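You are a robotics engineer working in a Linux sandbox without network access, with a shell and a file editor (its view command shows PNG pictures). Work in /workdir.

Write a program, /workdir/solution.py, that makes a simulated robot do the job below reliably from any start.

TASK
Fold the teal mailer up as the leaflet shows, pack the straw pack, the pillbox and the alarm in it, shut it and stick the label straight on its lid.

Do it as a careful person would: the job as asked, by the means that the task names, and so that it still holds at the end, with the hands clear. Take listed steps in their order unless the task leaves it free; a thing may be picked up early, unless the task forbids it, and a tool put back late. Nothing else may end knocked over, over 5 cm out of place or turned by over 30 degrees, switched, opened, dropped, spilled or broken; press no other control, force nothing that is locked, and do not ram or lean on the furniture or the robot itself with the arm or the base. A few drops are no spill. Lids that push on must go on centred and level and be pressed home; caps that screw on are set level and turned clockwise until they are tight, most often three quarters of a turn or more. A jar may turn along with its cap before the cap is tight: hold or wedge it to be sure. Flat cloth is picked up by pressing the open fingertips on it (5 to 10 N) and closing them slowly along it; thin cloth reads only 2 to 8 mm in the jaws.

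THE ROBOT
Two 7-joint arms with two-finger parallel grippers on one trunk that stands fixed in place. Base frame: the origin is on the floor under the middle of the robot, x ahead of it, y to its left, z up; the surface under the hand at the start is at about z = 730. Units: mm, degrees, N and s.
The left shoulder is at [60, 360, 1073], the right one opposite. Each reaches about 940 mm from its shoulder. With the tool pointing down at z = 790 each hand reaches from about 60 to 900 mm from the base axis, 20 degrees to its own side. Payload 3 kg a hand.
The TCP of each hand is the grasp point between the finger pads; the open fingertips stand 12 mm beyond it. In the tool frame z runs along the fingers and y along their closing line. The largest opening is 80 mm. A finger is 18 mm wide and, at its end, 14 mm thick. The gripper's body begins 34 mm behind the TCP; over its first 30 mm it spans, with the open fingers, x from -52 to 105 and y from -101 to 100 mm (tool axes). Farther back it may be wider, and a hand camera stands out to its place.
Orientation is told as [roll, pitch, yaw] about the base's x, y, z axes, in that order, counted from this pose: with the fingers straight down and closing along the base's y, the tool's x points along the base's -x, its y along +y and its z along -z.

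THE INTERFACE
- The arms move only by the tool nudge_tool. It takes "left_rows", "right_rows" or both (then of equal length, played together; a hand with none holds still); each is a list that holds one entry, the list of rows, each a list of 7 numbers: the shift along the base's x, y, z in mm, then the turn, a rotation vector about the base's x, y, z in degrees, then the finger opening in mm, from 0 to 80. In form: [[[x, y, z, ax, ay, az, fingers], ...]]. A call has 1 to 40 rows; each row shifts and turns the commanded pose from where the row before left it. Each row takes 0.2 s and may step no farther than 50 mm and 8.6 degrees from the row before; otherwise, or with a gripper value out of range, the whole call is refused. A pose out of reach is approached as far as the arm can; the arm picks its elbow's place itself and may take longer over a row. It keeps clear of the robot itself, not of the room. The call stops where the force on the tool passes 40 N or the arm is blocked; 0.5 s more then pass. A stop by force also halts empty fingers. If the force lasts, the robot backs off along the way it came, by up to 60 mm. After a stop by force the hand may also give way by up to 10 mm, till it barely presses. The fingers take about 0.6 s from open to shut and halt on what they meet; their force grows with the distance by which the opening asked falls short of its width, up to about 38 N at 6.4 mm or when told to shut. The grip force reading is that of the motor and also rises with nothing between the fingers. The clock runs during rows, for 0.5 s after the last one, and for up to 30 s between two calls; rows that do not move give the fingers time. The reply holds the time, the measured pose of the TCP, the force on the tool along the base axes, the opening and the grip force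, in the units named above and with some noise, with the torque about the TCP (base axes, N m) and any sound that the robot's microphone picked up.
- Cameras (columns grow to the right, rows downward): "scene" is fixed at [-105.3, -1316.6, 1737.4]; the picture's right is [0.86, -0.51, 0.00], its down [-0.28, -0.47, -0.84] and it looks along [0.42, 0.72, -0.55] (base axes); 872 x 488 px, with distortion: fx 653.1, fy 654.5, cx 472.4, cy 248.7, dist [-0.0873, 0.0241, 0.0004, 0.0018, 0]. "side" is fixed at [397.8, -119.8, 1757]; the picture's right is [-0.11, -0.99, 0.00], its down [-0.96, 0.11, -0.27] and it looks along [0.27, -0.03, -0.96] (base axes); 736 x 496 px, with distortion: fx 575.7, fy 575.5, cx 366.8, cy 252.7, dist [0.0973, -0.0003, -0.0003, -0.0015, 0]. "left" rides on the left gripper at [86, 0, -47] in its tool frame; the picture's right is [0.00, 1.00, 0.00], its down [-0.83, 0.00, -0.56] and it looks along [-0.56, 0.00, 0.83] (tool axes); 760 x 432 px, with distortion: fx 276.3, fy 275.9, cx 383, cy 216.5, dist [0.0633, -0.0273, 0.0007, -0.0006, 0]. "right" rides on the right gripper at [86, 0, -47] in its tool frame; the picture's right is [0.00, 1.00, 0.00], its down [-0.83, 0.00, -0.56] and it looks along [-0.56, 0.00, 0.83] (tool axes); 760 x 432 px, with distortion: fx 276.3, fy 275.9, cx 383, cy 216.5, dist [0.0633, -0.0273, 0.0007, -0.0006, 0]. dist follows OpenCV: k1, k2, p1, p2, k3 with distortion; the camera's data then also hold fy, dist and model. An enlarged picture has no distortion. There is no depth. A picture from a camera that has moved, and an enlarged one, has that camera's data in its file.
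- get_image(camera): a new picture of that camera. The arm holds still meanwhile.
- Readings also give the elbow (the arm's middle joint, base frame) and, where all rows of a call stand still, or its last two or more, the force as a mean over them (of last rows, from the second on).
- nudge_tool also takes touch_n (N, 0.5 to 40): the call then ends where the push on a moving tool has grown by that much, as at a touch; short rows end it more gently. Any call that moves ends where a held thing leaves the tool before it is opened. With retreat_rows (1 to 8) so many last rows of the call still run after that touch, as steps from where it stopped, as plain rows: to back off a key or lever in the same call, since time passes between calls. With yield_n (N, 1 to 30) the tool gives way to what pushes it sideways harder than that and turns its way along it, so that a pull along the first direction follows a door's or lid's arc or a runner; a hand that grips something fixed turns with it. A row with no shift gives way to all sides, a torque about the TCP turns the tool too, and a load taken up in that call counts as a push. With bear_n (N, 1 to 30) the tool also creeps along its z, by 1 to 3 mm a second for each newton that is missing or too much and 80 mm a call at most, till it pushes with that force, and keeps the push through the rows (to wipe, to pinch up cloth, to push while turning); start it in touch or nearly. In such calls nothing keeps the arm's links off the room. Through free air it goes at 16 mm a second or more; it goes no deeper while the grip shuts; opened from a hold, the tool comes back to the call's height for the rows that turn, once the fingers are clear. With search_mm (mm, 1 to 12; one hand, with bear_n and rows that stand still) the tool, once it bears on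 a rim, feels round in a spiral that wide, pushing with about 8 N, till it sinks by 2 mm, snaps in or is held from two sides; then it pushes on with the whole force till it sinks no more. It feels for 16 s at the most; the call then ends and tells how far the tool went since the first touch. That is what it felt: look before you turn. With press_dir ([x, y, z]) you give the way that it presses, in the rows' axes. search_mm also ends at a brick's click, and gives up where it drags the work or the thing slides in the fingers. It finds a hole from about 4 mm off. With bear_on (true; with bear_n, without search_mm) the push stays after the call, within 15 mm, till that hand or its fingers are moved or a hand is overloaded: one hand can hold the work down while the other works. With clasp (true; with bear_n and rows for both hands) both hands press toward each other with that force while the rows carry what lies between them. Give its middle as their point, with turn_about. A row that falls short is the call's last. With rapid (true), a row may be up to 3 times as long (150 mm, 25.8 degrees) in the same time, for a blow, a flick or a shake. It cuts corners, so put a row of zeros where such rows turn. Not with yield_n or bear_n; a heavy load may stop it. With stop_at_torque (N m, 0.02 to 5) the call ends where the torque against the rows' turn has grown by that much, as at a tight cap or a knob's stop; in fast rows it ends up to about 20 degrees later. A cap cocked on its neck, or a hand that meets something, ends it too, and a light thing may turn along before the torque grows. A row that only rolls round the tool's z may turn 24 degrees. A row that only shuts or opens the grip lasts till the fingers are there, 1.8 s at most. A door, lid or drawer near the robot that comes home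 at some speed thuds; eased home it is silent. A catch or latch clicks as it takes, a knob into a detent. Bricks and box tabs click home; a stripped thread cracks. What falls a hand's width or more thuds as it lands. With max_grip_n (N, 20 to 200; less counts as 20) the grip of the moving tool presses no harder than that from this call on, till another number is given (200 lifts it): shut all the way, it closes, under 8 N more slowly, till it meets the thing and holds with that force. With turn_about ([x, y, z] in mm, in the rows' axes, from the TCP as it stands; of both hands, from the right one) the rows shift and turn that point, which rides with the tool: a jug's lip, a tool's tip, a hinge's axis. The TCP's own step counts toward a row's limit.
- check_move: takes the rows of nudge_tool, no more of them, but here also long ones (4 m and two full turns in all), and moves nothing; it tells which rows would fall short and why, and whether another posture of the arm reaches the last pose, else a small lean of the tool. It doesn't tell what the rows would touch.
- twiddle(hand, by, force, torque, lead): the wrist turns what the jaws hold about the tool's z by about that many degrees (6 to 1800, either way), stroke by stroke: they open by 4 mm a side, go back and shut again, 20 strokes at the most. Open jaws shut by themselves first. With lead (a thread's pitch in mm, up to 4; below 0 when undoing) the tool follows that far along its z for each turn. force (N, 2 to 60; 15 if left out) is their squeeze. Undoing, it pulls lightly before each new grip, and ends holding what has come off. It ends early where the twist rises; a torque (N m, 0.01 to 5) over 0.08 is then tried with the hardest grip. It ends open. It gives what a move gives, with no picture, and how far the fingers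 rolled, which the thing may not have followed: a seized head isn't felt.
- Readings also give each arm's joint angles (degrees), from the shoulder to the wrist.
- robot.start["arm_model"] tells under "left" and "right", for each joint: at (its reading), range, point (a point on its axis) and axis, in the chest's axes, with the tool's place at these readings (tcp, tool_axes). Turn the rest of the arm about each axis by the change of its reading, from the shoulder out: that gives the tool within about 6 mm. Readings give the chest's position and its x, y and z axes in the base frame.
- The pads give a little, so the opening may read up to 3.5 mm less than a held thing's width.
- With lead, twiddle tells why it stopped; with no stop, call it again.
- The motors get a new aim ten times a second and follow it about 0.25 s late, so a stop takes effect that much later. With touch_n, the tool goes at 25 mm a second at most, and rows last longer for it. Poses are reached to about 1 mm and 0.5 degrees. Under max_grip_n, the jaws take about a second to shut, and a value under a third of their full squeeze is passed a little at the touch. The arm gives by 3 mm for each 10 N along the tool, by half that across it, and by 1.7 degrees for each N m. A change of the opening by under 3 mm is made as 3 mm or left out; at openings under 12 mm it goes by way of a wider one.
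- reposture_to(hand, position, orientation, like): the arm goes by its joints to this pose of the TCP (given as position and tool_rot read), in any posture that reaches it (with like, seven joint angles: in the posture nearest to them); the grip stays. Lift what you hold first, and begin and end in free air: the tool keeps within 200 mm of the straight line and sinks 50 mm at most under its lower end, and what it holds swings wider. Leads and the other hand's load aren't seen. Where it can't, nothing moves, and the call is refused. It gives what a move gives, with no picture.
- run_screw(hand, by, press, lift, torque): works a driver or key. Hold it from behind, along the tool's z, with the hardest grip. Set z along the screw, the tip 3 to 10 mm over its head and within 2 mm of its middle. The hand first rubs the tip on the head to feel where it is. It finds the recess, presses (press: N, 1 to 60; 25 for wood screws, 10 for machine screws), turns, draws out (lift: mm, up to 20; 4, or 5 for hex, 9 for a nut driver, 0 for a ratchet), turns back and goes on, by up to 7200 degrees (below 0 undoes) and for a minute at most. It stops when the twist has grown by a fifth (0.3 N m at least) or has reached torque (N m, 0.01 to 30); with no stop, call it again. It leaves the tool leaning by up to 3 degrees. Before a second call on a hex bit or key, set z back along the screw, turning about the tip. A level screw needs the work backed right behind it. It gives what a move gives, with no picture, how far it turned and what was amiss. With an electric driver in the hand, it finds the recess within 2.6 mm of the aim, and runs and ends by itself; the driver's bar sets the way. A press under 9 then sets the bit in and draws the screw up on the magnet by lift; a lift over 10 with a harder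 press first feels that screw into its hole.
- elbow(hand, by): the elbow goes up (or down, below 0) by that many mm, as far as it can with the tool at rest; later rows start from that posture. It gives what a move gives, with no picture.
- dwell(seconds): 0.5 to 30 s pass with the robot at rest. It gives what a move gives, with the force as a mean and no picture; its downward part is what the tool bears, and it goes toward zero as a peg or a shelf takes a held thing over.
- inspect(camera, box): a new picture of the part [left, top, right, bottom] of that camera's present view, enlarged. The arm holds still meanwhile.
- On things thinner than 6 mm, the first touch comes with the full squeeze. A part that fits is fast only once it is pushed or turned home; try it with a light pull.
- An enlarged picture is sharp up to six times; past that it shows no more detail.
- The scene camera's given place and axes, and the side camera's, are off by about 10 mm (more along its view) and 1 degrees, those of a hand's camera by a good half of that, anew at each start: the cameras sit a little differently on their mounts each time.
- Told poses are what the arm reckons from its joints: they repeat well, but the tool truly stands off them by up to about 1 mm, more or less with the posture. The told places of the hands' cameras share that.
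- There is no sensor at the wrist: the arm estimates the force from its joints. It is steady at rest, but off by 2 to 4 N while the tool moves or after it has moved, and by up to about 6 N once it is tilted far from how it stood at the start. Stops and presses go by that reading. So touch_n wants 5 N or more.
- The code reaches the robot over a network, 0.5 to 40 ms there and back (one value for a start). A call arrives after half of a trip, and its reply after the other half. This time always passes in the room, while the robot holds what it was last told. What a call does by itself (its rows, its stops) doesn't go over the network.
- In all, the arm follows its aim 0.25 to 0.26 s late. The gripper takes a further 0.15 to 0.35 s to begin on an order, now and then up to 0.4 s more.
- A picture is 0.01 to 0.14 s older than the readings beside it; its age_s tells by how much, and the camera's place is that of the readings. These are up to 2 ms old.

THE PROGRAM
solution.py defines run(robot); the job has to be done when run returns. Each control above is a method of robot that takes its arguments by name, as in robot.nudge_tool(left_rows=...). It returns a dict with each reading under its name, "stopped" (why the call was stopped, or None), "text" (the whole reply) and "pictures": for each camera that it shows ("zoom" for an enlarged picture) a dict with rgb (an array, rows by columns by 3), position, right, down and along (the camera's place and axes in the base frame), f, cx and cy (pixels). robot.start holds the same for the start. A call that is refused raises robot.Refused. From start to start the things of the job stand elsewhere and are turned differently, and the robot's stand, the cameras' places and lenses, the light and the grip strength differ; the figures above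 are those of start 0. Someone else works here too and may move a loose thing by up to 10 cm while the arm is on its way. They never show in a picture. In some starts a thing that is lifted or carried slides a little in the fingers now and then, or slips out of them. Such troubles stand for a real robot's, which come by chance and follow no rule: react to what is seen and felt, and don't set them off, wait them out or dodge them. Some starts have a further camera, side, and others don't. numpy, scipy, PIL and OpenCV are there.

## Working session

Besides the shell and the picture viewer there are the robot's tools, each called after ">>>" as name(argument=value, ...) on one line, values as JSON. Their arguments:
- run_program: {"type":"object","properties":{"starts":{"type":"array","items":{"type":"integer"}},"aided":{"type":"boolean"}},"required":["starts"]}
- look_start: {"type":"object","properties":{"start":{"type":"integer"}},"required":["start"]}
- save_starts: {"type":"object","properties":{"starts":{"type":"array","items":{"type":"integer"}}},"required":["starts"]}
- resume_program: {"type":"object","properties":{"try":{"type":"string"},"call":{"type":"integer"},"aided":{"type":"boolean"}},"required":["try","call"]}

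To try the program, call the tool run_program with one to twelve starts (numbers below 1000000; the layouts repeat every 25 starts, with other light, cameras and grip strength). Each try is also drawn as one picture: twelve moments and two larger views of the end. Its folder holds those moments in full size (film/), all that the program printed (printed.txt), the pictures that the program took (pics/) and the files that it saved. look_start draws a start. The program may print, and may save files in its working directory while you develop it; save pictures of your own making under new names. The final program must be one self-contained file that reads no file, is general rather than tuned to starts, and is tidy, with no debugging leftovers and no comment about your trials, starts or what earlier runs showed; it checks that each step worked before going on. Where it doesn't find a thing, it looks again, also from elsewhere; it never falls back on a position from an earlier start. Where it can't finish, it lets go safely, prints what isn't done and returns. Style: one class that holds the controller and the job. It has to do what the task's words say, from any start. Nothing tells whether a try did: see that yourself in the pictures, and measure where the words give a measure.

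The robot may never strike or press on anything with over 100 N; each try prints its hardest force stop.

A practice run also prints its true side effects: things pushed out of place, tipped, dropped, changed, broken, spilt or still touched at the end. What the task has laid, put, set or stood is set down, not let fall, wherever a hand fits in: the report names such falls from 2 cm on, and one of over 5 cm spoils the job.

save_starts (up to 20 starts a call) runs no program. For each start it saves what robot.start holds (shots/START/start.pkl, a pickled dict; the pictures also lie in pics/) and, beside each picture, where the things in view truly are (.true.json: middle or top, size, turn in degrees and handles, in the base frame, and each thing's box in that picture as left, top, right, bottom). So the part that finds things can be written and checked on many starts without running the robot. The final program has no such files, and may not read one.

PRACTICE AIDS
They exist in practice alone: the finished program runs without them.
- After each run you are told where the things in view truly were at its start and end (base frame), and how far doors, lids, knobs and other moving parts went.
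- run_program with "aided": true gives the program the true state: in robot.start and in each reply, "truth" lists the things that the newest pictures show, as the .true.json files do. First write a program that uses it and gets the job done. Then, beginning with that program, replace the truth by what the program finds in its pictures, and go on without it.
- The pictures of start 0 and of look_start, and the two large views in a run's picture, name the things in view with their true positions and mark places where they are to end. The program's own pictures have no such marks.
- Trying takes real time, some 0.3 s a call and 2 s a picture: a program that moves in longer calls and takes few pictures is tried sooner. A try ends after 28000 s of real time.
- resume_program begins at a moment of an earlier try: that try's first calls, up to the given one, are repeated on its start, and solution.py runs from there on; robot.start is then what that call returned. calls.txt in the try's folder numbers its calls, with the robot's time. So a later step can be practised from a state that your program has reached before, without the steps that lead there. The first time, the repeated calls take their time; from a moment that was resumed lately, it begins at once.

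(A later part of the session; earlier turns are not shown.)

```bash
cd /workdir; cat src/c_paths.py
```

```text
# ---------------------------------------------------------------------------- the hands' paths
# A path is a dict of strokes; a stroke is (poses in the mailer's frame, mm a row, degrees a row).

def resting_on(point, axes, jaws):
    return pose(point, axes, jaws, lowest_corner(axes, jaws))


REST = pose((170, 0, TRAVEL), tool(0, 12, 0), 80)
# Ways to hold the mailer down: the pose at the touch, and the force.
HOLDS = {'beside the floor': (resting_on((100, 32, CARD), tool(90, 15, 90), 80), 24),
         'floor': (resting_on((10, -12, CARD), tool(-90), 80), 21),
         'floor, clear of the lid': (resting_on((10, 0, CARD), tool(-90, 15, -90), 80), 20),
         'outer wall': (resting_on((147, 0, CARD), tool(0, 20, 0), 50), 20),
         'inner wall': (resting_on((192, 0, CARD), tool(0, 10, 0), 64), 20),
         'top of the front wall': (pose((55, -57, 63.5), leaning(-15, 0), 0, (0, 95, -34)), 19),
         'top of the side wall': (pose((86.5, -15, 65.2), tool(0), 0, (-52, 0, -45)), 20)}


def poses_of(path):
    return [step for poses, _, _ in path.values() for step in poses]


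def working(place, stage):
    """The sweep of both hands through the poses of a stage of the work."""
    return [(HAND_BOXES, posed(place, poses, side)) for side, poses in stage.items()]


def caging(corner, camera, z=0.8, out=0):
    """Shut fingertips in a corner of the blank's outline, between an ear and a side."""
    tip = np.array((153, 63.5) if camera % 180 else (148, 68.5)) + out
    return pose((*corner * tip, z), tool(camera), 0)


def grips_for(name):
    """Ways to grip an item, in its own frame: (pose, width, awkwardness). Only 0 to 10 can pack."""
    length, width = THINGS[name][0][:2]
    ways = [(camera, width, shift) for camera in (0, 180) for shift in (0, -18, 18)]
    ways += [(camera, length, 0) for camera in (90, 270) if length < 70]
    return [(pose((shift, 0, 8), tool(camera, lean, camera + 180), min(span + 18, 80)), span,
             abs(shift) / 4 + lean + 25 * (span != width))
            for camera, span, shift in ways for lean in (0, 20, 32, 44)]


def front_wall_path():
    """One pad hooks the wall where it overhangs the table, raises it and bends it well over."""
    def hook(out, z, lean, jaws, depth):
        return pose((58, -51.5 - out, z), tool(0, lean, -90), jaws, (0, jaws / 2, TIP - depth))

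    def swung(angle):
        cos, sin = cos_sin(angle)
        length, depth = (62.5, np.interp(angle, [30, 90], [6, 12])) if angle <= 90 else (50, 0)
        return hook(length * cos + HALF * sin - np.interp(angle, [0, 15, 40, 80], [2, 4, 3, 0]),
                    HALF + length * sin - HALF * cos, np.interp(angle, [50, 90], [18, 5]),
                    np.interp(angle, [45, 90], [80, 30]), depth)

    return dict(approach=([hook(76, 60, 18, 80, 6), hook(76, 14, 18, 80, 6)], 25, 8),
                touch=([hook(71, 0, 18, 80, 6), hook(61.5, 0, 18, 80, 6)], 2, 8),
                lift=([swung(angle) for angle in (4, 8, 14, 20, 30, 40, 50, 60, 70, 80, 90)], 3, 8),
                bend=([swung(angle) for angle in (105, 120, 135, 145, 151)], 4, 8),
                leave=([hook(out, z, 5, 30, 0) for out, z in ((-25, 48), (15, 50), (15, 100))], 10, 8))


BACK_LENGTH = 219.8             # from the back wall's crease to the end of the tuck flap


def back_curl_path():
    """The fingertips push the far edge till the card bows up, then get under it and lift it."""
    def tip(out, z, lean=0, depth=0):
        return pose((0, 51.5 + out, z), tool(-90, lean, 90), 70, (9, 0, TIP - depth))

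    def swung(angle):
        cos, sin = cos_sin(angle)
        return tip((BACK_LENGTH - 3) * cos, (BACK_LENGTH - 3) * sin, np.interp(angle, [40, 60], [25, 18]), 22)

    bow = ((215.5, 14, 5), (212.4, 26, 10), (206, 43, 15), (198, 60, 18), (190, 76, 20),
           (200, 58, 15), (212, 35, 10), (219, 22, 8), (232, 18, 8))
    return dict(approach=([tip(BACK_LENGTH + 6, 70), tip(BACK_LENGTH + 6, 12)], 25, 8),
                hover=([tip(BACK_LENGTH + 6, 3)], 3, 8),
                touch=([tip(BACK_LENGTH + 6, -0.6), tip(BACK_LENGTH - 4.5, -0.6)], 1.1, 8),
                bow=([tip(*point) for point in bow], 3, 2),
                wedge=([tip(232, 10, 25), tip(210, 10, 25)], 3, 8),
                hook=([swung(angle) for angle in (10, 15, 20)], 4, 2),
                lift=([swung(angle) for angle in (25, 30, 40, 50, 60)], 8, 2),
                leave=([swung(angle) for angle in (50, 40, 30, 22)]
                       + [tip(BACK_LENGTH + 15, 60, 20), tip(BACK_LENGTH + 15, 140, 10)], 12, 8))


def back_wall_path():
    """The fingers push the raised back upright, slide down to the wall and bend that well over."""
    def push(angle, length, lean, depth=0):
        cos, sin = cos_sin(angle)
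        return pose((35, 51.5 + length * cos + HALF * sin, HALF + length * sin - HALF * cos),
                    tool(-90, lean, 90), 30, (9, 0, TIP - depth))

    over = ((100, 190, 24), (112, 190, 26), (124, 188, 28))
    back = ((138, 52, 20), (126, 60, 28), (126, 100, 28), (122, 150, 28), (112, 195, 26),
            (95, 195, 24), (80, 205, 20))
    return dict(approach=([push(30, BACK_LENGTH + 50, 20), push(22, BACK_LENGTH + 12, 22, 22),
                           push(28, BACK_LENGTH - 6, 22, 22)], 15, 8),
                lift=([push(angle, BACK_LENGTH - 6, 22, 22) for angle in range(40, 91, 10)], 14, 8),
                over=([push(*point) for point in over], 14, 8),
                down=([push(128, 150, 28), push(128, 100, 28)], 14, 8),
                bend=([push(*point) for point in ((126, 52, 28), (138, 52, 20), (146, 52, 12), (155, 52, 10))], 5, 8),
                leave=([push(*point) for point in back], 12, 8))


def front_pinch(jaws, z=38):
    return pose((40, -53 - 0.11 * z, z), tool(0, 7, -90), jaws)


SIDE_LENGTH = 131               # from the outer wall's crease to the end of the inner wall


def side_curl_path():
    """The fingertips push a side's edge till it bows up, so that they can get under it later."""
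    def tip(beyond, z, lean=0):
        return pose((93.3 + SIDE_LENGTH + beyond, 0, z), tool(0, lean, 0), 50, (-9, 0, TIP))

    bow = ((-5, 10, 5), (-8, 22, 10), (-14, 36, 15), (-22, 48, 18), (-28, 54, 20),
           (-12, 36, 15), (2, 22, 10), (15, 22, 10))
    return dict(approach=([tip(6, 60), tip(6, 12)], 25, 8),
                hover=([tip(6, 3)], 3, 8),
                touch=([tip(6, 1), tip(0.5, 0.7), tip(-1, -0.6), tip(-4.5, -0.6)], 1.1, 8),
                bow=([tip(*point) for point in bow], 3, 2),
                leave=([tip(20, 100)], 30, 8))


def ear_push(end, angle, length, z, axes, jaws, fingers, height):
    """The pose in which fingers touch the ear at the front (end -1) or back (1) from outside."""
    cos, sin = cos_sin(angle)
    along, inward = np.array([cos, -end * sin, 0]), np.array([-sin, -end * cos, 0])
    corners = np.array([(side * (9 + up / 24), finger * (jaws / 2 + out * (14 + up / 3)), TIP - up)
                        for side in (1, -1) for finger in fingers for out in (0, 1) for up in (0, height)])
    lead = corners @ axes.T @ inward
    weights = np.exp(lead - lead.max())
    tcp = [90, end * 52.5, 0] + length * along - HALF * inward - axes @ (weights @ corners / weights.sum())
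    tcp[2] += z - min((tcp + axes @ [0, finger * (jaws / 2 + 7), TIP])[2] for finger in fingers)
    return tcp, axes, jaws


EAR_BENDS = (0, 15, 32, 50, 70, 90, 108, 125, 140, 155, 165)
EAR_RETURNS = (140, 115, 90, 70)


def back_ear_path():
    """One finger reaches behind the ear, under the lid's wing, and sweeps it well inward."""
    def push(angle, out=0, up=0):
        yaw, lean, z, jaws = (np.interp(angle, (-16, 15, 50, 90, 125, 155), values) for values in (
            (0, 0, -30, -70, -90, -90), (37, 30, 25, 25, 26, 30), (30, 30, 33, 35, 35, 36), (80, 64, 34, 34, 34, 34)))
        return ear_push(1, angle, 38 + out, z + up, tool(yaw, lean, yaw), jaws, (-1,), 14)

    return dict(approach=([push(-26, 60, 50), push(-26, 30, 5), push(-26)], 20, 8),
                bend=([push(angle) for angle in EAR_BENDS], 6, 5),
                leave=([push(angle) for angle in EAR_RETURNS] + [push(70, 0, 60)], 10, 8))


def front_ear_path():
    def push(angle, up=0):
        right, forward, length, z = (np.interp(angle, (0, 45, 90, 130, 155), values) for values in (
            (8, 20, 21, 15, 12), (14, 12, 6, 6, 6), (41, 41, 37, 33, 35), (26, 28, 29, 28, 27)))
        return ear_push(-1, angle, length, z + up, leaning(right, forward), 0, (1, -1), 18)

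    return dict(approach=([push(-36, 70), push(-36)], 20, 8),
                bend=([push(angle) for angle in EAR_BENDS], 6, 5),
                leave=([push(angle) for angle in EAR_RETURNS] + [push(70, 70)], 10, 8))


def roll_path():
    """Raises a side, rolls its inner wall over the ears, and pinches the double wall together."""
    def tip(out, z, lean=22, depth=0):
        return pose((93.3 + out, -15, z), tool(0, lean, 0), 0, (-9, 0, TIP - depth))

    def heel(x, z, lean, jaws):
        return pose((x, -22, z), leaning(lean, 11), jaws, (0, jaws / 2 + 14, TIP))

    def pad(x, z, jaws, lean=0, forward=0):
        return pose((x, -22, z), leaning(lean, forward), jaws, (0, jaws / 2, TIP))

    lift = [tip(*(SIDE_LENGTH + 1) * np.array(cos_sin(angle)), 24, 20) for angle in (14, 20, 30, 42, 55)]
    over = ((118, 107, 22, 40), (93, 110, 22, 80), (72, 107, 22, 80), (56, 95, 22, 80),
            (45, 80, 22, 80), (40, 73, 21, 80))
    return dict(approach=([tip(SIDE_LENGTH + 16, 120), tip(SIDE_LENGTH + 16, 30)], 25, 8),
                wedge=([tip(SIDE_LENGTH + 16, 9.5), tip(SIDE_LENGTH - 6, 9.5)], 4, 8),
                lift=(lift + [pose((162, -18, 88), leaning(24, 7, -45), 0), heel(143, 97, 22, 0)], 6, 6),
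                over=([heel(*point) for point in over], 4, 8),
                down=([pad(50, 52, 56, 14, 8), pad(54, 38, 48, 6, 3), pad(60, 29, 44)], 4, 8),
                pinch=([pad(70, 26, 28), pad(78, 25, 20)] + [pad(85.3, 25, 8)] * 5, 4, 8),
                leave=([pad(72, 100, 36, 0, 10), pose((190, -40, 130), tool(-60), 36)], 15, 8))


def lid_point(x, tilt, up, flap=0, along=0, out=0):
    """A point up the lid, which tilts forward from upright, and along its flap; out of their faces."""
    (cos, sin), (flap_cos, flap_sin) = cos_sin(tilt), cos_sin(tilt + flap)
    return np.array([x, 51.5 - up * sin - along * flap_sin + out * flap_cos,
                     63 + HALF + up * cos + along * flap_cos + out * flap_sin])


FLAP_BEND = 118                 # the flap keeps some spring, which is what holds the lid shut
FLAP_REST = 0.6 * FLAP_BEND


def flap_path():
    """Pinches the tuck flap, and bends it forward while it takes the lid back out of the way."""
    def pinch(tilt, flap, jaws=0, along=35):
        return pose(lid_point(20, tilt, 100, flap, along), tool(0, tilt + flap, -90), jaws)

    bend = ((-5, 15), (-20, 30), (-35, 46), (-52, 64), (-68, 82), (-80, 95), (-90, 106), (-101, FLAP_BEND))
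    return dict(approach=([pinch(7, 10, 70, 90), pinch(7, 10, 70)], 20, 8),
                bend=([pinch(*angles) for angles in bend], 8, 4),
                ease=([pinch(-80, 94), pinch(-62, FLAP_REST + 2)], 8, 4),
                leave=([pinch(-62, FLAP_REST + 2, 30, 100)], 20, 8))


def wing_path():
    """One pad hooks a wing of the lid, which leans back, and bends it well over the lid."""
    def hook(out, z, lean, jaws, tilt=0, up=42, back=28):
        lid, axes = turn([32 + tilt, 0, 0]), leaning(lean, -back)
        tcp, _, _ = pose((82 + out, up, z), axes, jaws, (0, -jaws / 2, TIP))
        return lid_point(0, 0, 0) + lid @ tcp, lid @ axes, jaws

    def swung(angle, tilt=0):
        lean = np.interp(angle, [0, 60], [32, 43])
        cos, sin = cos_sin(angle)
        inward = np.array(cos_sin(90 - lean) if angle < 90 - lean else (cos, sin))
        out, z = (54 * np.array([cos, sin]) - 12 * inward
                  + np.interp(angle, [120, 160], [HALF, 7]) * np.array([sin, -cos]))
        return hook(out, z, lean, np.interp(angle, [30, 90], [80, 40]), tilt,
                    np.interp(angle, [60, 130], [42, 37]), np.interp(angle, [100, 160], [28, 14]))

    bend = ((0, 0), (20, 3), (40, 3), (60, 3), (80, 2), (100, 0), (120, -3), (135, -6), (148, -9), (158, -11))
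    return dict(approach=([hook(66, 70, 32, 80), hook(58, -22, 32, 80), hook(47, -22, 32, 80)], 20, 8),
                bend=([swung(*angles) for angles in bend], 6, 5),
                leave=([swung(135, -5), swung(110, -2), swung(85), hook(16, 44, 43, 40), hook(60, 90, 35, 40)], 12, 8))


def front_clamp(jaws, z=38):
    return pose((50, -51.5, z), tool(0), jaws)


def packing_path(shift, width, z):
    """Takes an item, gripped 8 mm over its foot, down between the front wall and the lid."""
    lean = 10 if z < 30 else 6
    low = max(z + 9 + width / 2 * cos_sin(lean)[1], 27)

    def tip(y, height, jaws=0):
        return pose((shift, y, height), tool(0, lean, -90), jaws)

    return dict(bring=([tip(-30, 130)], 25, 8),
                approach=([tip(-15, 95), tip(3, low + 25)], 15, 8),
                lower=([tip(3, low)], 4, 8),
                leave=([tip(3, low + 25, width + 6), tip(-15, 95, width + 6), tip(-40, 170, width + 6)], 15, 8))


def lid_raising_path():
    """The fingers push the lid from behind, far enough forward that it stays about upright."""
    def push(tilt, lean, depth, up=101):
        return pose(lid_point(25, tilt, up, out=HALF), tool(-90, lean, 90), 0, (9, 0, TIP - depth))

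    return dict(approach=([push(-40, 20, -90, 150), push(-76, 20, 12, 115), push(-76, 20, 12)], 25, 8),
                bend=([push(tilt, 20, 14) for tilt in (-60, -45, -30)] + [push(-18, 15, 14), push(0, 10, 0, 82)]
                      + [push(tilt, 5, 0, 80) for tilt in (20, 35, 50)], 7, 4),
                leave=([push(tilt, 5, 0, 80) for tilt in (35, 20, 0)] + [push(-5, 5, 0, 170)], 15, 8))


def closing_path(jaws=46):
    """The fingers straddle the flap's crease, curl the flap in past the front wall and push it home."""
    def straddle(tilt, flap, below):
        rear = lid_point(-15, tilt, 100 - below, out=HALF)
        front = min((lid_point(-15, tilt, 100, flap, along, HALF) for along in np.arange(20, 56, 0.25)),
                    key=lambda point: abs(np.linalg.norm(point - rear) - jaws))
        _, y, z = rear - front
        return pose((rear + front) / 2, tool(0, np.degrees(np.arctan2(z, y)), -90), jaws)

    def push(tilt, lean, below):
        return pose(lid_point(-15, tilt, 100 - below, out=HALF), tool(0, lean, -90), jaws, (0, -jaws / 2, TIP))

    curl = [straddle(*angles) for angles in (
        (8, FLAP_REST, 14), (20, FLAP_REST + 4, 20), (30, 85, 27), (38, 100, 35),
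        (44, 110, 41), (50, 115, 44), (56, 115, 45), (62, 114, 45))]
    home = [push(*angles) for angles in ((64, 20, 40), (66, 8, 34), (70, -5, 30), (78, -12, 28), (86, -12, 28))]
    tcp, axes, _ = curl[0]
    return dict(approach=([(tcp + [0, 25, 90], axes, jaws), (tcp + [0, 25, 6], axes, jaws)], 25, 8),
                curl=(curl, 4, 4), home=(home, 4, 4))


def peeling_path(lean=45):
    """In the label's frame: pinches its tab in the plane that runs through the tab's root, and peels."""
    cos, sin = cos_sin(lean)
    root = LABEL_TAB - 40

    def tip(y, z, jaws=0):
        return pose((0, y, FEEDER[3] + z), tool(0, lean, -90), jaws)

    y, z = root - 13 * sin, 13 * cos
    return dict(approach=([tip(-90, 90, 50), tip(y - 32, z + 2, 50)], 20, 8),
                enter=([tip(y, z, 50)], 4, 8),
                pinch=([tip(y, z)] * 6, 4, 8),
                peel=([tip(y, z) for y, z in ((-18, 26), (-5, 48), (5, 70), (5, 110))], 4, 8))


def laying_path():
    """Lowers the hanging label till its far end lies on the lid; draws the fingers off its tab."""
    def tip(y, z, jaws=0):
        return pose((LABEL_X, y, LID_TOP + z), tool(0, 52, -90), jaws)

    return dict(approach=([tip(-9, 130), tip(-9, 58)], 15, 8),
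                lay=([tip(-9.3, 44.5), tip(-17.5, 31), tip(-21.5, 19)], 3, 8),
                release=([tip(-17.5, 24, 13)] * 4, 3, 8),
                leave=([tip(-25, 26, 13), tip(-40, 30, 13), tip(-60, 34, 13)], 3, 8),
                away=([tip(-70, 130, 13)], 25, 8))


# The peeled label in the tool's frame, the pose from which the left hand sees it, and that hand's hold on it.
LABEL_HELD = np.array([(x, y, TIP + z) for x in (-27.5, 27.5) for y, z in ((0, -13), (0, 13), (-4, 67))])
LABEL_WATCH = pose((-90, 90, 190), tool(135), 0)
LABEL_PIN = resting_on((LABEL_X, 32, LID_TOP), tool(90, 32, 90), 0)


def stage_poses(*uses):
    """All poses that the right (1) and the left hand (-1) pass, from (side, poses) pairs."""
    return {side: [step for other, poses in uses if other == side for step in poses] for side in SIDES}


def holding(*names):
    return [HOLDS[name][0] for name in names]


WALL_STAGE = stage_poses((1, holding('beside the floor', 'floor', 'inner wall')), (-1, poses_of(front_wall_path())),
                         (-1, poses_of(back_curl_path())), (-1, poses_of(back_wall_path())))
TRAY_STAGE = stage_poses(
    *[(side, poses_of(path)) for side in SIDES
      for path in (side_curl_path(), back_ear_path(), front_ear_path(), roll_path())],
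    *[(side, holding('outer wall', 'top of the front wall')) for side in SIDES])
LID_STAGE = stage_poses(
    *[(side, poses_of(wing_path())) for side in SIDES],
    (1, holding('top of the front wall', 'top of the side wall') + poses_of(laying_path())),
    (-1, poses_of(flap_path()) + poses_of(lid_raising_path())))
```

```bash
cd /workdir; cat src/h_job.py
```

```text
    # ------------------------------------------------------------------------ the items

    def holds(self, width):
        return abs(self.reading['left_gripper_width'] + 1.5 - width) < 6

    def reach_for(self, name):
        """Brings the left hand close over an item, following it if it has been moved; gives the grip."""
        height = 120
        for _ in range(8):
            grip = self.best_grip(name)
            goal = posed(self.things[name], [grip[0]])[0]
            if height == 120:
                self.prepare('left', goal)
            self.travel('left', lifted(goal, height))
            seen = self.find_thing(name, [self.picture('left')], self.things[name])
            if seen is None:
                self.locate(name)
                height = 120
                continue
            steady = near(self.things[name], seen, 6, 5, 180)
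            self.things[name] = self.things[name] + offset_to(self.things[name], seen, 180)
            if steady and height == 40:
                return grip
            height = 40
        raise RuntimeError(f'the {name} could not be made out')

    def pick_up(self, name):
        for _ in range(4):
            grip, width, awkward = self.reach_for(name)
            goal = posed(self.things[name], [grip])[0]
            self.move({'left': [lifted(goal, 40), lifted(goal, 22)]}, 15)
            if not self.feel('left', [goal], touch_n=8):
                self.set_jaws('left', 0)
                self.feel('left', [lifted(self.aim['left'], 12)])
                if self.holds(width):
                    self.carrier = 'left'
                    return grip, width, awkward
                self.feel('left', [gripping(goal, 0)], touch_n=8)
                self.set_jaws('left', 80)
            self.shift('left', 60)
        raise RuntimeError(f'the {name} could not be gripped')

    def check_hold(self, width):
        if not self.holds(width):
            self.carrier = None
            raise RuntimeError('the item slipped out of the fingers')

    def release_at(self, goal, width):
        self.check_hold(width)
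        self.feel('left', [gripping(goal, 0)], touch_n=7)
        self.set_jaws('left', min(80, width + 8))
        self.carrier = None

    def set_down(self, name, place, grip, width):
        """Sets an item down at a place, or where it lay before if something is in the way there."""
        for spot in (place, self.things[name]):
            goal = posed(spot, [grip])[0]
            self.prepare('left', goal)
            self.travel('left', lifted(goal, 32, 0), 25)
            self.check_hold(width)
            if not self.feel('left', [lifted(goal, 7, 0)], touch_n=7):
                break
        self.release_at(goal, width)
        self.things[name] = spot
        self.shift('left', 60, 15)

    def park(self, name, sweep):
        grip, width, _ = self.pick_up(name)
        self.set_down(name, self.parking_place(name, grip, sweep), grip, width)

    def clear_way(self, sweep):
        """Moves the items that lie in a sweep out of it."""
        for name in sorted(self.in_way(sweep), key=lambda name: -self.things[name][1]):
            self.attempt(partial(self.park, name, sweep), {}, lambda: not self.interrupted)

    def pack(self, name):
        """Lays an item on what is in the mailer already."""
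        grip, width, awkward = self.pick_up(name)
        if awkward > 10:
            self.set_down(name, self.parking_place(name, grip, self.lid_sweep(self.place)), grip, width)
            grip, width, _ = self.pick_up(name)
        length, breadth, _, height = THINGS[name][0]
        corners = (block_corners((length, breadth, 0, height)) - grip[0]) @ grip[1]
        shift = -corners[:, 0].mean()
        try:
            self.travel('left', posed(self.place, packing_path(shift, width, self.stack)['bring'][0], -1)[0], 25)
            self.check_hold(width)
            slide = self.find_held(name, [self.picture(hand) for hand in HANDS], 'left', corners)
            path = packing_path(shift - (0 if slide is None else slide[0]), width, self.stack)
            self.strokes(-1, path, 'approach')
        except RuntimeError:
            if self.carrier and self.holds(width):
                self.set_down(name, self.things[name], grip, width)
            self.carrier = None
            raise
        self.release_at(posed(self.place, path['lower'][0], -1)[0], width)
        self.strokes(-1, path, 'leave')

    def packed(self, name):
        """Whether an item shows on top of what was in the mailer; if so, it counts as packed."""
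        (length, breadth, _, height), colours = THINGS[name][:2]
        corners = block_corners((min(length, 70), breadth - 8, self.stack + height))
        place, share = fit_solid(self.views, colours.replace(' teal', ''),
                                 lambda place: placed(place, corners), self.place, (6, 6, 4))
        if share < 0.5 or not near(self.place, place, 45, 30):
            return False
        self.stack += height
        del self.things[name]
        return True

    # ------------------------------------------------------------------------ moving the mailer

    def push_blank(self, goal):
        """Moves the flat blank toward a place between shut fingertips in two opposite corners."""
        way = between(self.place, goal)
        count, cage = self.cage_plan(way)
        if count < 2:
            raise RuntimeError('the hands cannot get at the blank')

        def tips(places, z, out=0):
            return {hand: [posed(place, [caging(*cage[hand], z, out)])[0] for place in places] for hand in HANDS}

        way = way[:count]
        self.arrange(tips(way, 0))
        self.move(tips(way[:1], 80, 10))
        self.move(tips(way[:1], 16, 10), 25)
        self.move(tips(way[:1], 3, 10), 3)
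        self.touch_table(*HANDS)
        self.move(tips(way[:1], 1.7, 10), 2)
        self.trim_heights()
        self.move(tips(way[:1], 1.3), 2, touch_n=15)
        for first in range(1, count, 5):
            self.trim_heights()
            self.move(tips(way[first:first + 5], 1.3), 5, 1.5, touch_n=15)
            self.place = way[first:first + 5][-1]
        self.move(tips(way[-1:], 2.5, 5), 3)

    def bring_blank(self):
        """Gets the flat blank to where its front wall overhangs the table."""
        for _ in range(8):
            route = self.blank_route()
            self.clear_way(self.whole_sweep(route))
            if near(self.place, self.wall_place, 12, 4) and self.overhang(self.place) > 22:
                return
            self.attempt(partial(self.push_blank, route[1]), {}, lambda: True)
        raise RuntimeError('the blank does not get to the edge of the table')

    def slide(self, goal):
        """Takes the mailer to a place by its front wall."""
        way = between(self.place, goal)
        grips = {side: [posed(place, [front_pinch(0)], side)[0] for place in way] for side in SIDES}
        side = min(SIDES, key=lambda side: overreach(self.arms[SIDES[side]], grips[side] + [lifted(grips[side][0], 80)]))
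        hand, other = SIDES[side], SIDES[-side]
        aside = self.rests(place=(goal[0], side * max(side * place[1] + 40 for place in way), -90))[other]
        self.arrange({hand: [overhead(grips[side][0])] + grips[side], other: [aside] * (len(way) + 1)})
        self.move({hand: posed(self.place, [front_pinch(30, TRAVEL), front_pinch(30, 90)], side), other: [aside] * 2}, 30)
        self.work(side, [front_pinch(30)], 15)
        self.pinch(hand)
        self.move({hand: grips[side]}, 13, 3.1)
        self.place = way[-1]
        self.unpinch(hand)
        self.work(side, [front_pinch(30, 90)], 15)

    def keep_in_place(self):
        """Gets the mailer to where the present stage is done, and the items out of the way."""
        goal, sweep = self.lid_place, self.lid_sweep(self.lid_place)
        if min(self.fold[f'{side} outer wall'] for side in HANDS) < 90:
            goal = self.tray_place
            sweep += self.tray_sweep(goal) + sliding(TRAY_BOXES, self.place, goal)
        self.clear_way(sweep + sliding(TRAY_BOXES[1:], self.place, goal))
        if not near(self.place, goal, 22, 7):
            self.attempt(partial(self.slide, goal), {}, lambda: near(self.place, goal, 15, 5))

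    # ------------------------------------------------------------------------ folding

    def attempt(self, action, expected, done, tries=4):
        """Repeats an action till a look, in which some creases may have changed, shows it done."""
        for _ in range(tries):
            try:
                action()
                self.interrupted = False
            except RuntimeError as trouble:
                print(f'Interrupted: {trouble}')
                self.interrupted = True
            self.look(expected)
            if done():
                return
        raise RuntimeError(f'no success in {tries} tries')

    def box_attempt(self, action, expected, done):
        def in_place():
            self.keep_in_place()
            action()

        self.attempt(in_place, expected, done)

    def follow_path(self, side, path, hold_bend=SET_TIME):
        """The strokes of a path that come after its approach."""
        for name in list(path)[1:]:
            self.strokes(side, path, name)
            if name == 'hover':
                self.touch_table(SIDES[side])
            if name == 'bend':
                self.wait(hold_bend)

    def crease(self, side, path, hold, hold_bend=SET_TIME):
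        self.begin_holding(side, path, hold)
        self.follow_path(side, path, hold_bend)

    def edge_height(self, name):
        return mailer_points(self.place, self.fold, [name])[:, 2].max() - TABLE - HALF

    def make_room(self):
        self.choose_places()
        self.look()
        sweep = self.whole_sweep(self.blank_route())
        self.clear_way(sweep)
        for name in ITEMS:
            if self.best_grip(name)[2] > 10:
                self.attempt(partial(self.park, name, sweep), {}, lambda: not self.interrupted)

    def raise_front_wall(self):
        def action():
            if self.fold['front wall'] < 10:
                self.bring_blank()
            self.crease(-1, front_wall_path(), 'beside the floor')

        self.attempt(action, {'front wall': 85}, lambda: self.fold['front wall'] > 72)

    def raise_back_wall(self):
        def action():
            if self.fold['back wall'] < 40:
                self.crease(-1, back_curl_path(), 'floor')
                self.fold.update({'back wall': 18, 'lid': 25, 'tuck flap': 15})
                self.rest()
            self.crease(-1, back_wall_path(), 'inner wall')

        self.attempt(action, {'back wall': 86, 'lid': 10, 'tuck flap': 10}, lambda: self.fold['back wall'] > 72)

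    def curl_side(self, side):
        name = SIDES[side]
        self.box_attempt(partial(self.crease, side, side_curl_path(), 'floor, clear of the lid'),
                         {f'{name} wall top': 4, f'{name} inner wall': 11},
                         lambda: self.edge_height(f'{name} inner wall') > 11)

    def fold_ear(self, side, end):
        ear = f'{SIDES[side]} {end} ear'
        self.box_attempt(partial(self.crease, side, back_ear_path() if end == 'back' else front_ear_path(), 'outer wall'),
                         {ear: 90}, lambda: self.fold[ear] > 55)

    def roll(self, side):
        """Rolls a side over the ears, and pushes it down till its tab clicks into the floor."""
        hand, path = SIDES[side], roll_path()
        self.begin_holding(side, path, 'top of the front wall')
        self.strokes(side, path, 'wedge', 'lift', 'over')
        self.work(-side, [lifted(HOLDS['top of the front wall'][0], 90), REST], 25)
        self.holder, self.clicked = None, False
        self.strokes(side, path, 'down')
        self.pinching.add(hand)
        for _ in range(4):
            self.feel(hand, posed(self.place, path['pinch'][0], side))
            self.bear(hand, 29, 14)
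            self.set_jaws(hand, 20 if self.clicked else 22)
            self.bear(hand, 29, 8)
            if self.clicked:
                break
        self.unpinch(hand)
        self.strokes(side, path, 'leave')

    def roll_side(self, side):
        name = SIDES[side]
        rolled = {f'{name} {part}': 90.0 for part in ('outer wall', 'wall top', 'inner wall')}
        self.clicked = False
        self.box_attempt(partial(self.roll, side), rolled,
                         lambda: self.clicked and self.fold[f'{name} outer wall'] > 78)
        rolled.update({f'{name} front ear': 90.0, f'{name} back ear': 90.0})
        self.fold.update(rolled)
        self.bent -= set(rolled)

    def fold_flap(self):
        def action():
            self.begin_holding(-1, path, 'top of the front wall')
            self.pinch('left')
            self.strokes(-1, path, 'bend')
            self.wait(SET_TIME)
            self.strokes(-1, path, 'ease')
            self.unpinch('left')
            self.strokes(-1, path, 'leave')

        path = flap_path()
        self.box_attempt(action, {'lid': -58, 'tuck flap': FLAP_REST},
                         lambda: self.fold['lid'] < -40 and self.fold['tuck flap'] > 50)

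    def fold_wing(self, side):
        def action():
            self.begin(side, path, front_clamp(30))
            self.work(-side, [front_clamp(30)], 15)
            self.pinch(self.holder)
            self.approach(side, path)
            self.follow_path(side, path)

        path, wing = wing_path(), f'{SIDES[side]} lid wing'
        self.box_attempt(action, {wing: 92, 'lid': self.fold['lid']}, lambda: self.fold[wing] > 75)

    def pack_item(self, name):
        self.box_attempt(partial(self.pack, name), {}, partial(self.packed, name))

    def raise_lid(self):
        self.box_attempt(partial(self.crease, -1, lid_raising_path(), 'top of the side wall', 3),
                         {'lid': 0}, lambda: self.fold['lid'] > -25)

    def press_lid(self, x, y, force, seconds=0):
        """Presses on the shut lid with the left fingertips."""
        touch = pose((-x, y, LID_TOP), tool(0), 0)
        self.travel('left', posed(self.place, [lifted(touch, 25)], -1)[0])
        self.press(-1, touch, force)
        if seconds:
            self.wait(seconds)
        self.work(-1, [lifted(touch, 10)], 3)

    def shut(self):
        if self.fold['lid'] < 70:
            path = closing_path()
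            self.begin_holding(-1, path, 'top of the side wall')
            self.work(-1, *path['curl'], touch_n=15)
            self.feel('left', posed(self.place, path['home'][0], -1), 4, 4, touch_n=15)
            self.bear('left', 12, 10)
            self.wait(3)
            self.shift('left', 10, 3)
            self.rest()
        self.press_lid(-30, -40, 14, SET_TIME)

    def shut_lid(self):
        self.attempt(self.shut, {'lid': 90}, lambda: self.fold['lid'] > 86)

    # ------------------------------------------------------------------------ the label

    def peel_label(self):
        """Takes the label by its tab, and carries it over the lid; gives how it lies in the jaws."""
        path, laying = peeling_path(), posed(self.place, poses_of(laying_path()))
        for _ in range(4):
            self.travel('right', posed(self.things['label'], [pose((0, -40, 190), tool(0), 0)])[0])
            seen = self.find_thing('label', [self.picture('right')])
            if seen is None:
                self.locate('label')
                continue
            steady = near(self.things['label'], seen, 10, 6)
            self.things['label'] = seen
            if not steady:
                continue
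            self.jump('right', posed(seen, poses_of(path)) + laying)
            for poses, speed, spin in path.values():
                self.move({'right': posed(seen, poses)}, speed, spin)
            self.carrier = 'right'
            watch = posed(self.place, [LABEL_WATCH, LABEL_PIN])
            self.arrange({'right': laying, 'left': watch[:1] * 2 + watch[1:] * (len(laying) - 2)})
            self.move({'right': laying[:2], 'left': watch[:1] * 2}, 20)
            slide = self.find_held('label', [self.picture('left')], 'right', LABEL_HELD)
            if slide is not None:
                return slide
            self.carrier = None
            self.rest()
        raise RuntimeError('the label could not be peeled off')

    def lay_label(self):
        x, z, skew = self.peel_label()
        x, z, skew = (value if abs(value) > 4 else 0 for value in (x, z, skew))
        path = {name: ([(tcp - axes @ turn([0, -skew, 0]) @ [x, 0, z], axes @ turn([0, -skew, 0]), jaws)
                        for tcp, axes, jaws in poses], speed, spin)
                for name, (poses, speed, spin) in laying_path().items()}
        self.work(1, path['approach'][0][-1:], 10)
        self.strokes(1, path, 'lay')
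        pin = posed(self.place, [LABEL_PIN])[0]
        behind = frame(self.place)[1][:, 1]
        self.move({'left': [(pin[0] + 58 * behind + 80 * UP, *pin[1:]), lifted(pin, 14)]}, 25)
        self.move({'left': [lifted(pin, -1)]}, 2)
        self.bear('left', 10, keep=True)
        self.carrier = None
        self.strokes(1, path, 'release', 'leave', 'away')
        self.shift('left', 10, 3)
        self.move({'left': [(pin[0] + 58 * behind + 80 * UP, *pin[1:])]}, 25)

    def label_place(self):
        """The label's offset from where it belongs on the lid, or None if it does not show there."""
        goal = np.r_[placed(self.place, (LABEL_X, 0)), self.place[2]]
        corners = block_corners((*THINGS['label'][0][:2], LID_TOP + 1))
        place, share = fit_solid(self.views, 'white', lambda place: placed(place, corners), goal, (8, 8, 6))
        return offset_to(goal, place) if share > 0.5 else None

    def stick_label(self):
        self.attempt(self.lay_label, {'lid': 90}, lambda: self.label_place() is not None, 2)

    def smooth_label(self):
        def action():
            for y in (28, 8, -12, -30):
                self.press_lid(LABEL_X, y, 9)
            self.press_lid(-30, -40, 14, 3)

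        self.attempt(action, {'lid': 90}, lambda: not self.interrupted and self.fold['lid'] > 86)
        offset = self.label_place()
        if offset is None or not near((0, 0, 0), offset, 15, 6):
            raise RuntimeError('the label does not lie straight on the lid')

    # ------------------------------------------------------------------------ the job

    def steps(self):
        return [('find the things', self.survey),
                ('make room', self.make_room),
                ('raise the front wall', self.raise_front_wall),
                ('raise the back wall', self.raise_back_wall),
                *[(f'loosen the {name} side', partial(self.curl_side, side)) for side, name in SIDES.items()],
                *[(f'fold in the {name} {end} ear', partial(self.fold_ear, side, end))
                  for side, name in SIDES.items() for end in ('back', 'front')],
                *[(f'roll the {name} side over', partial(self.roll_side, side)) for side, name in SIDES.items()],
                ('fold the tuck flap', self.fold_flap),
                *[(f'fold the {name} wing', partial(self.fold_wing, side)) for side, name in SIDES.items()],
                *[(f'pack the {name}', partial(self.pack_item, name)) for name in ITEMS],
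                ('raise the lid', self.raise_lid),
                ('shut the lid', self.shut_lid),
                ('stick the label on', self.stick_label),
                ('smooth the label down', self.smooth_label)]

    def run(self):
        steps = self.steps()
        for number, (_, step) in enumerate(steps):
            try:
                step()
            except (RuntimeError, self.robot.Refused) as trouble:
                print(f'Gave up ({trouble}). Not done: {"; ".join(what for what, _ in steps[number:])}.')
                self.let_go()
                return
        print('The mailer is folded, packed, shut and labelled.')

    def let_go(self):
        """Leaves the hands open, empty and clear of everything, as far as they can still move."""
        self.settle(*HANDS)
        self.carrier = self.holder = None
        try:
            self.rise()
        except (RuntimeError, self.robot.Refused) as trouble:
            print(f'The hands could not be taken clear: {trouble}')


def run(robot):
    MailerJob(robot).run()
```

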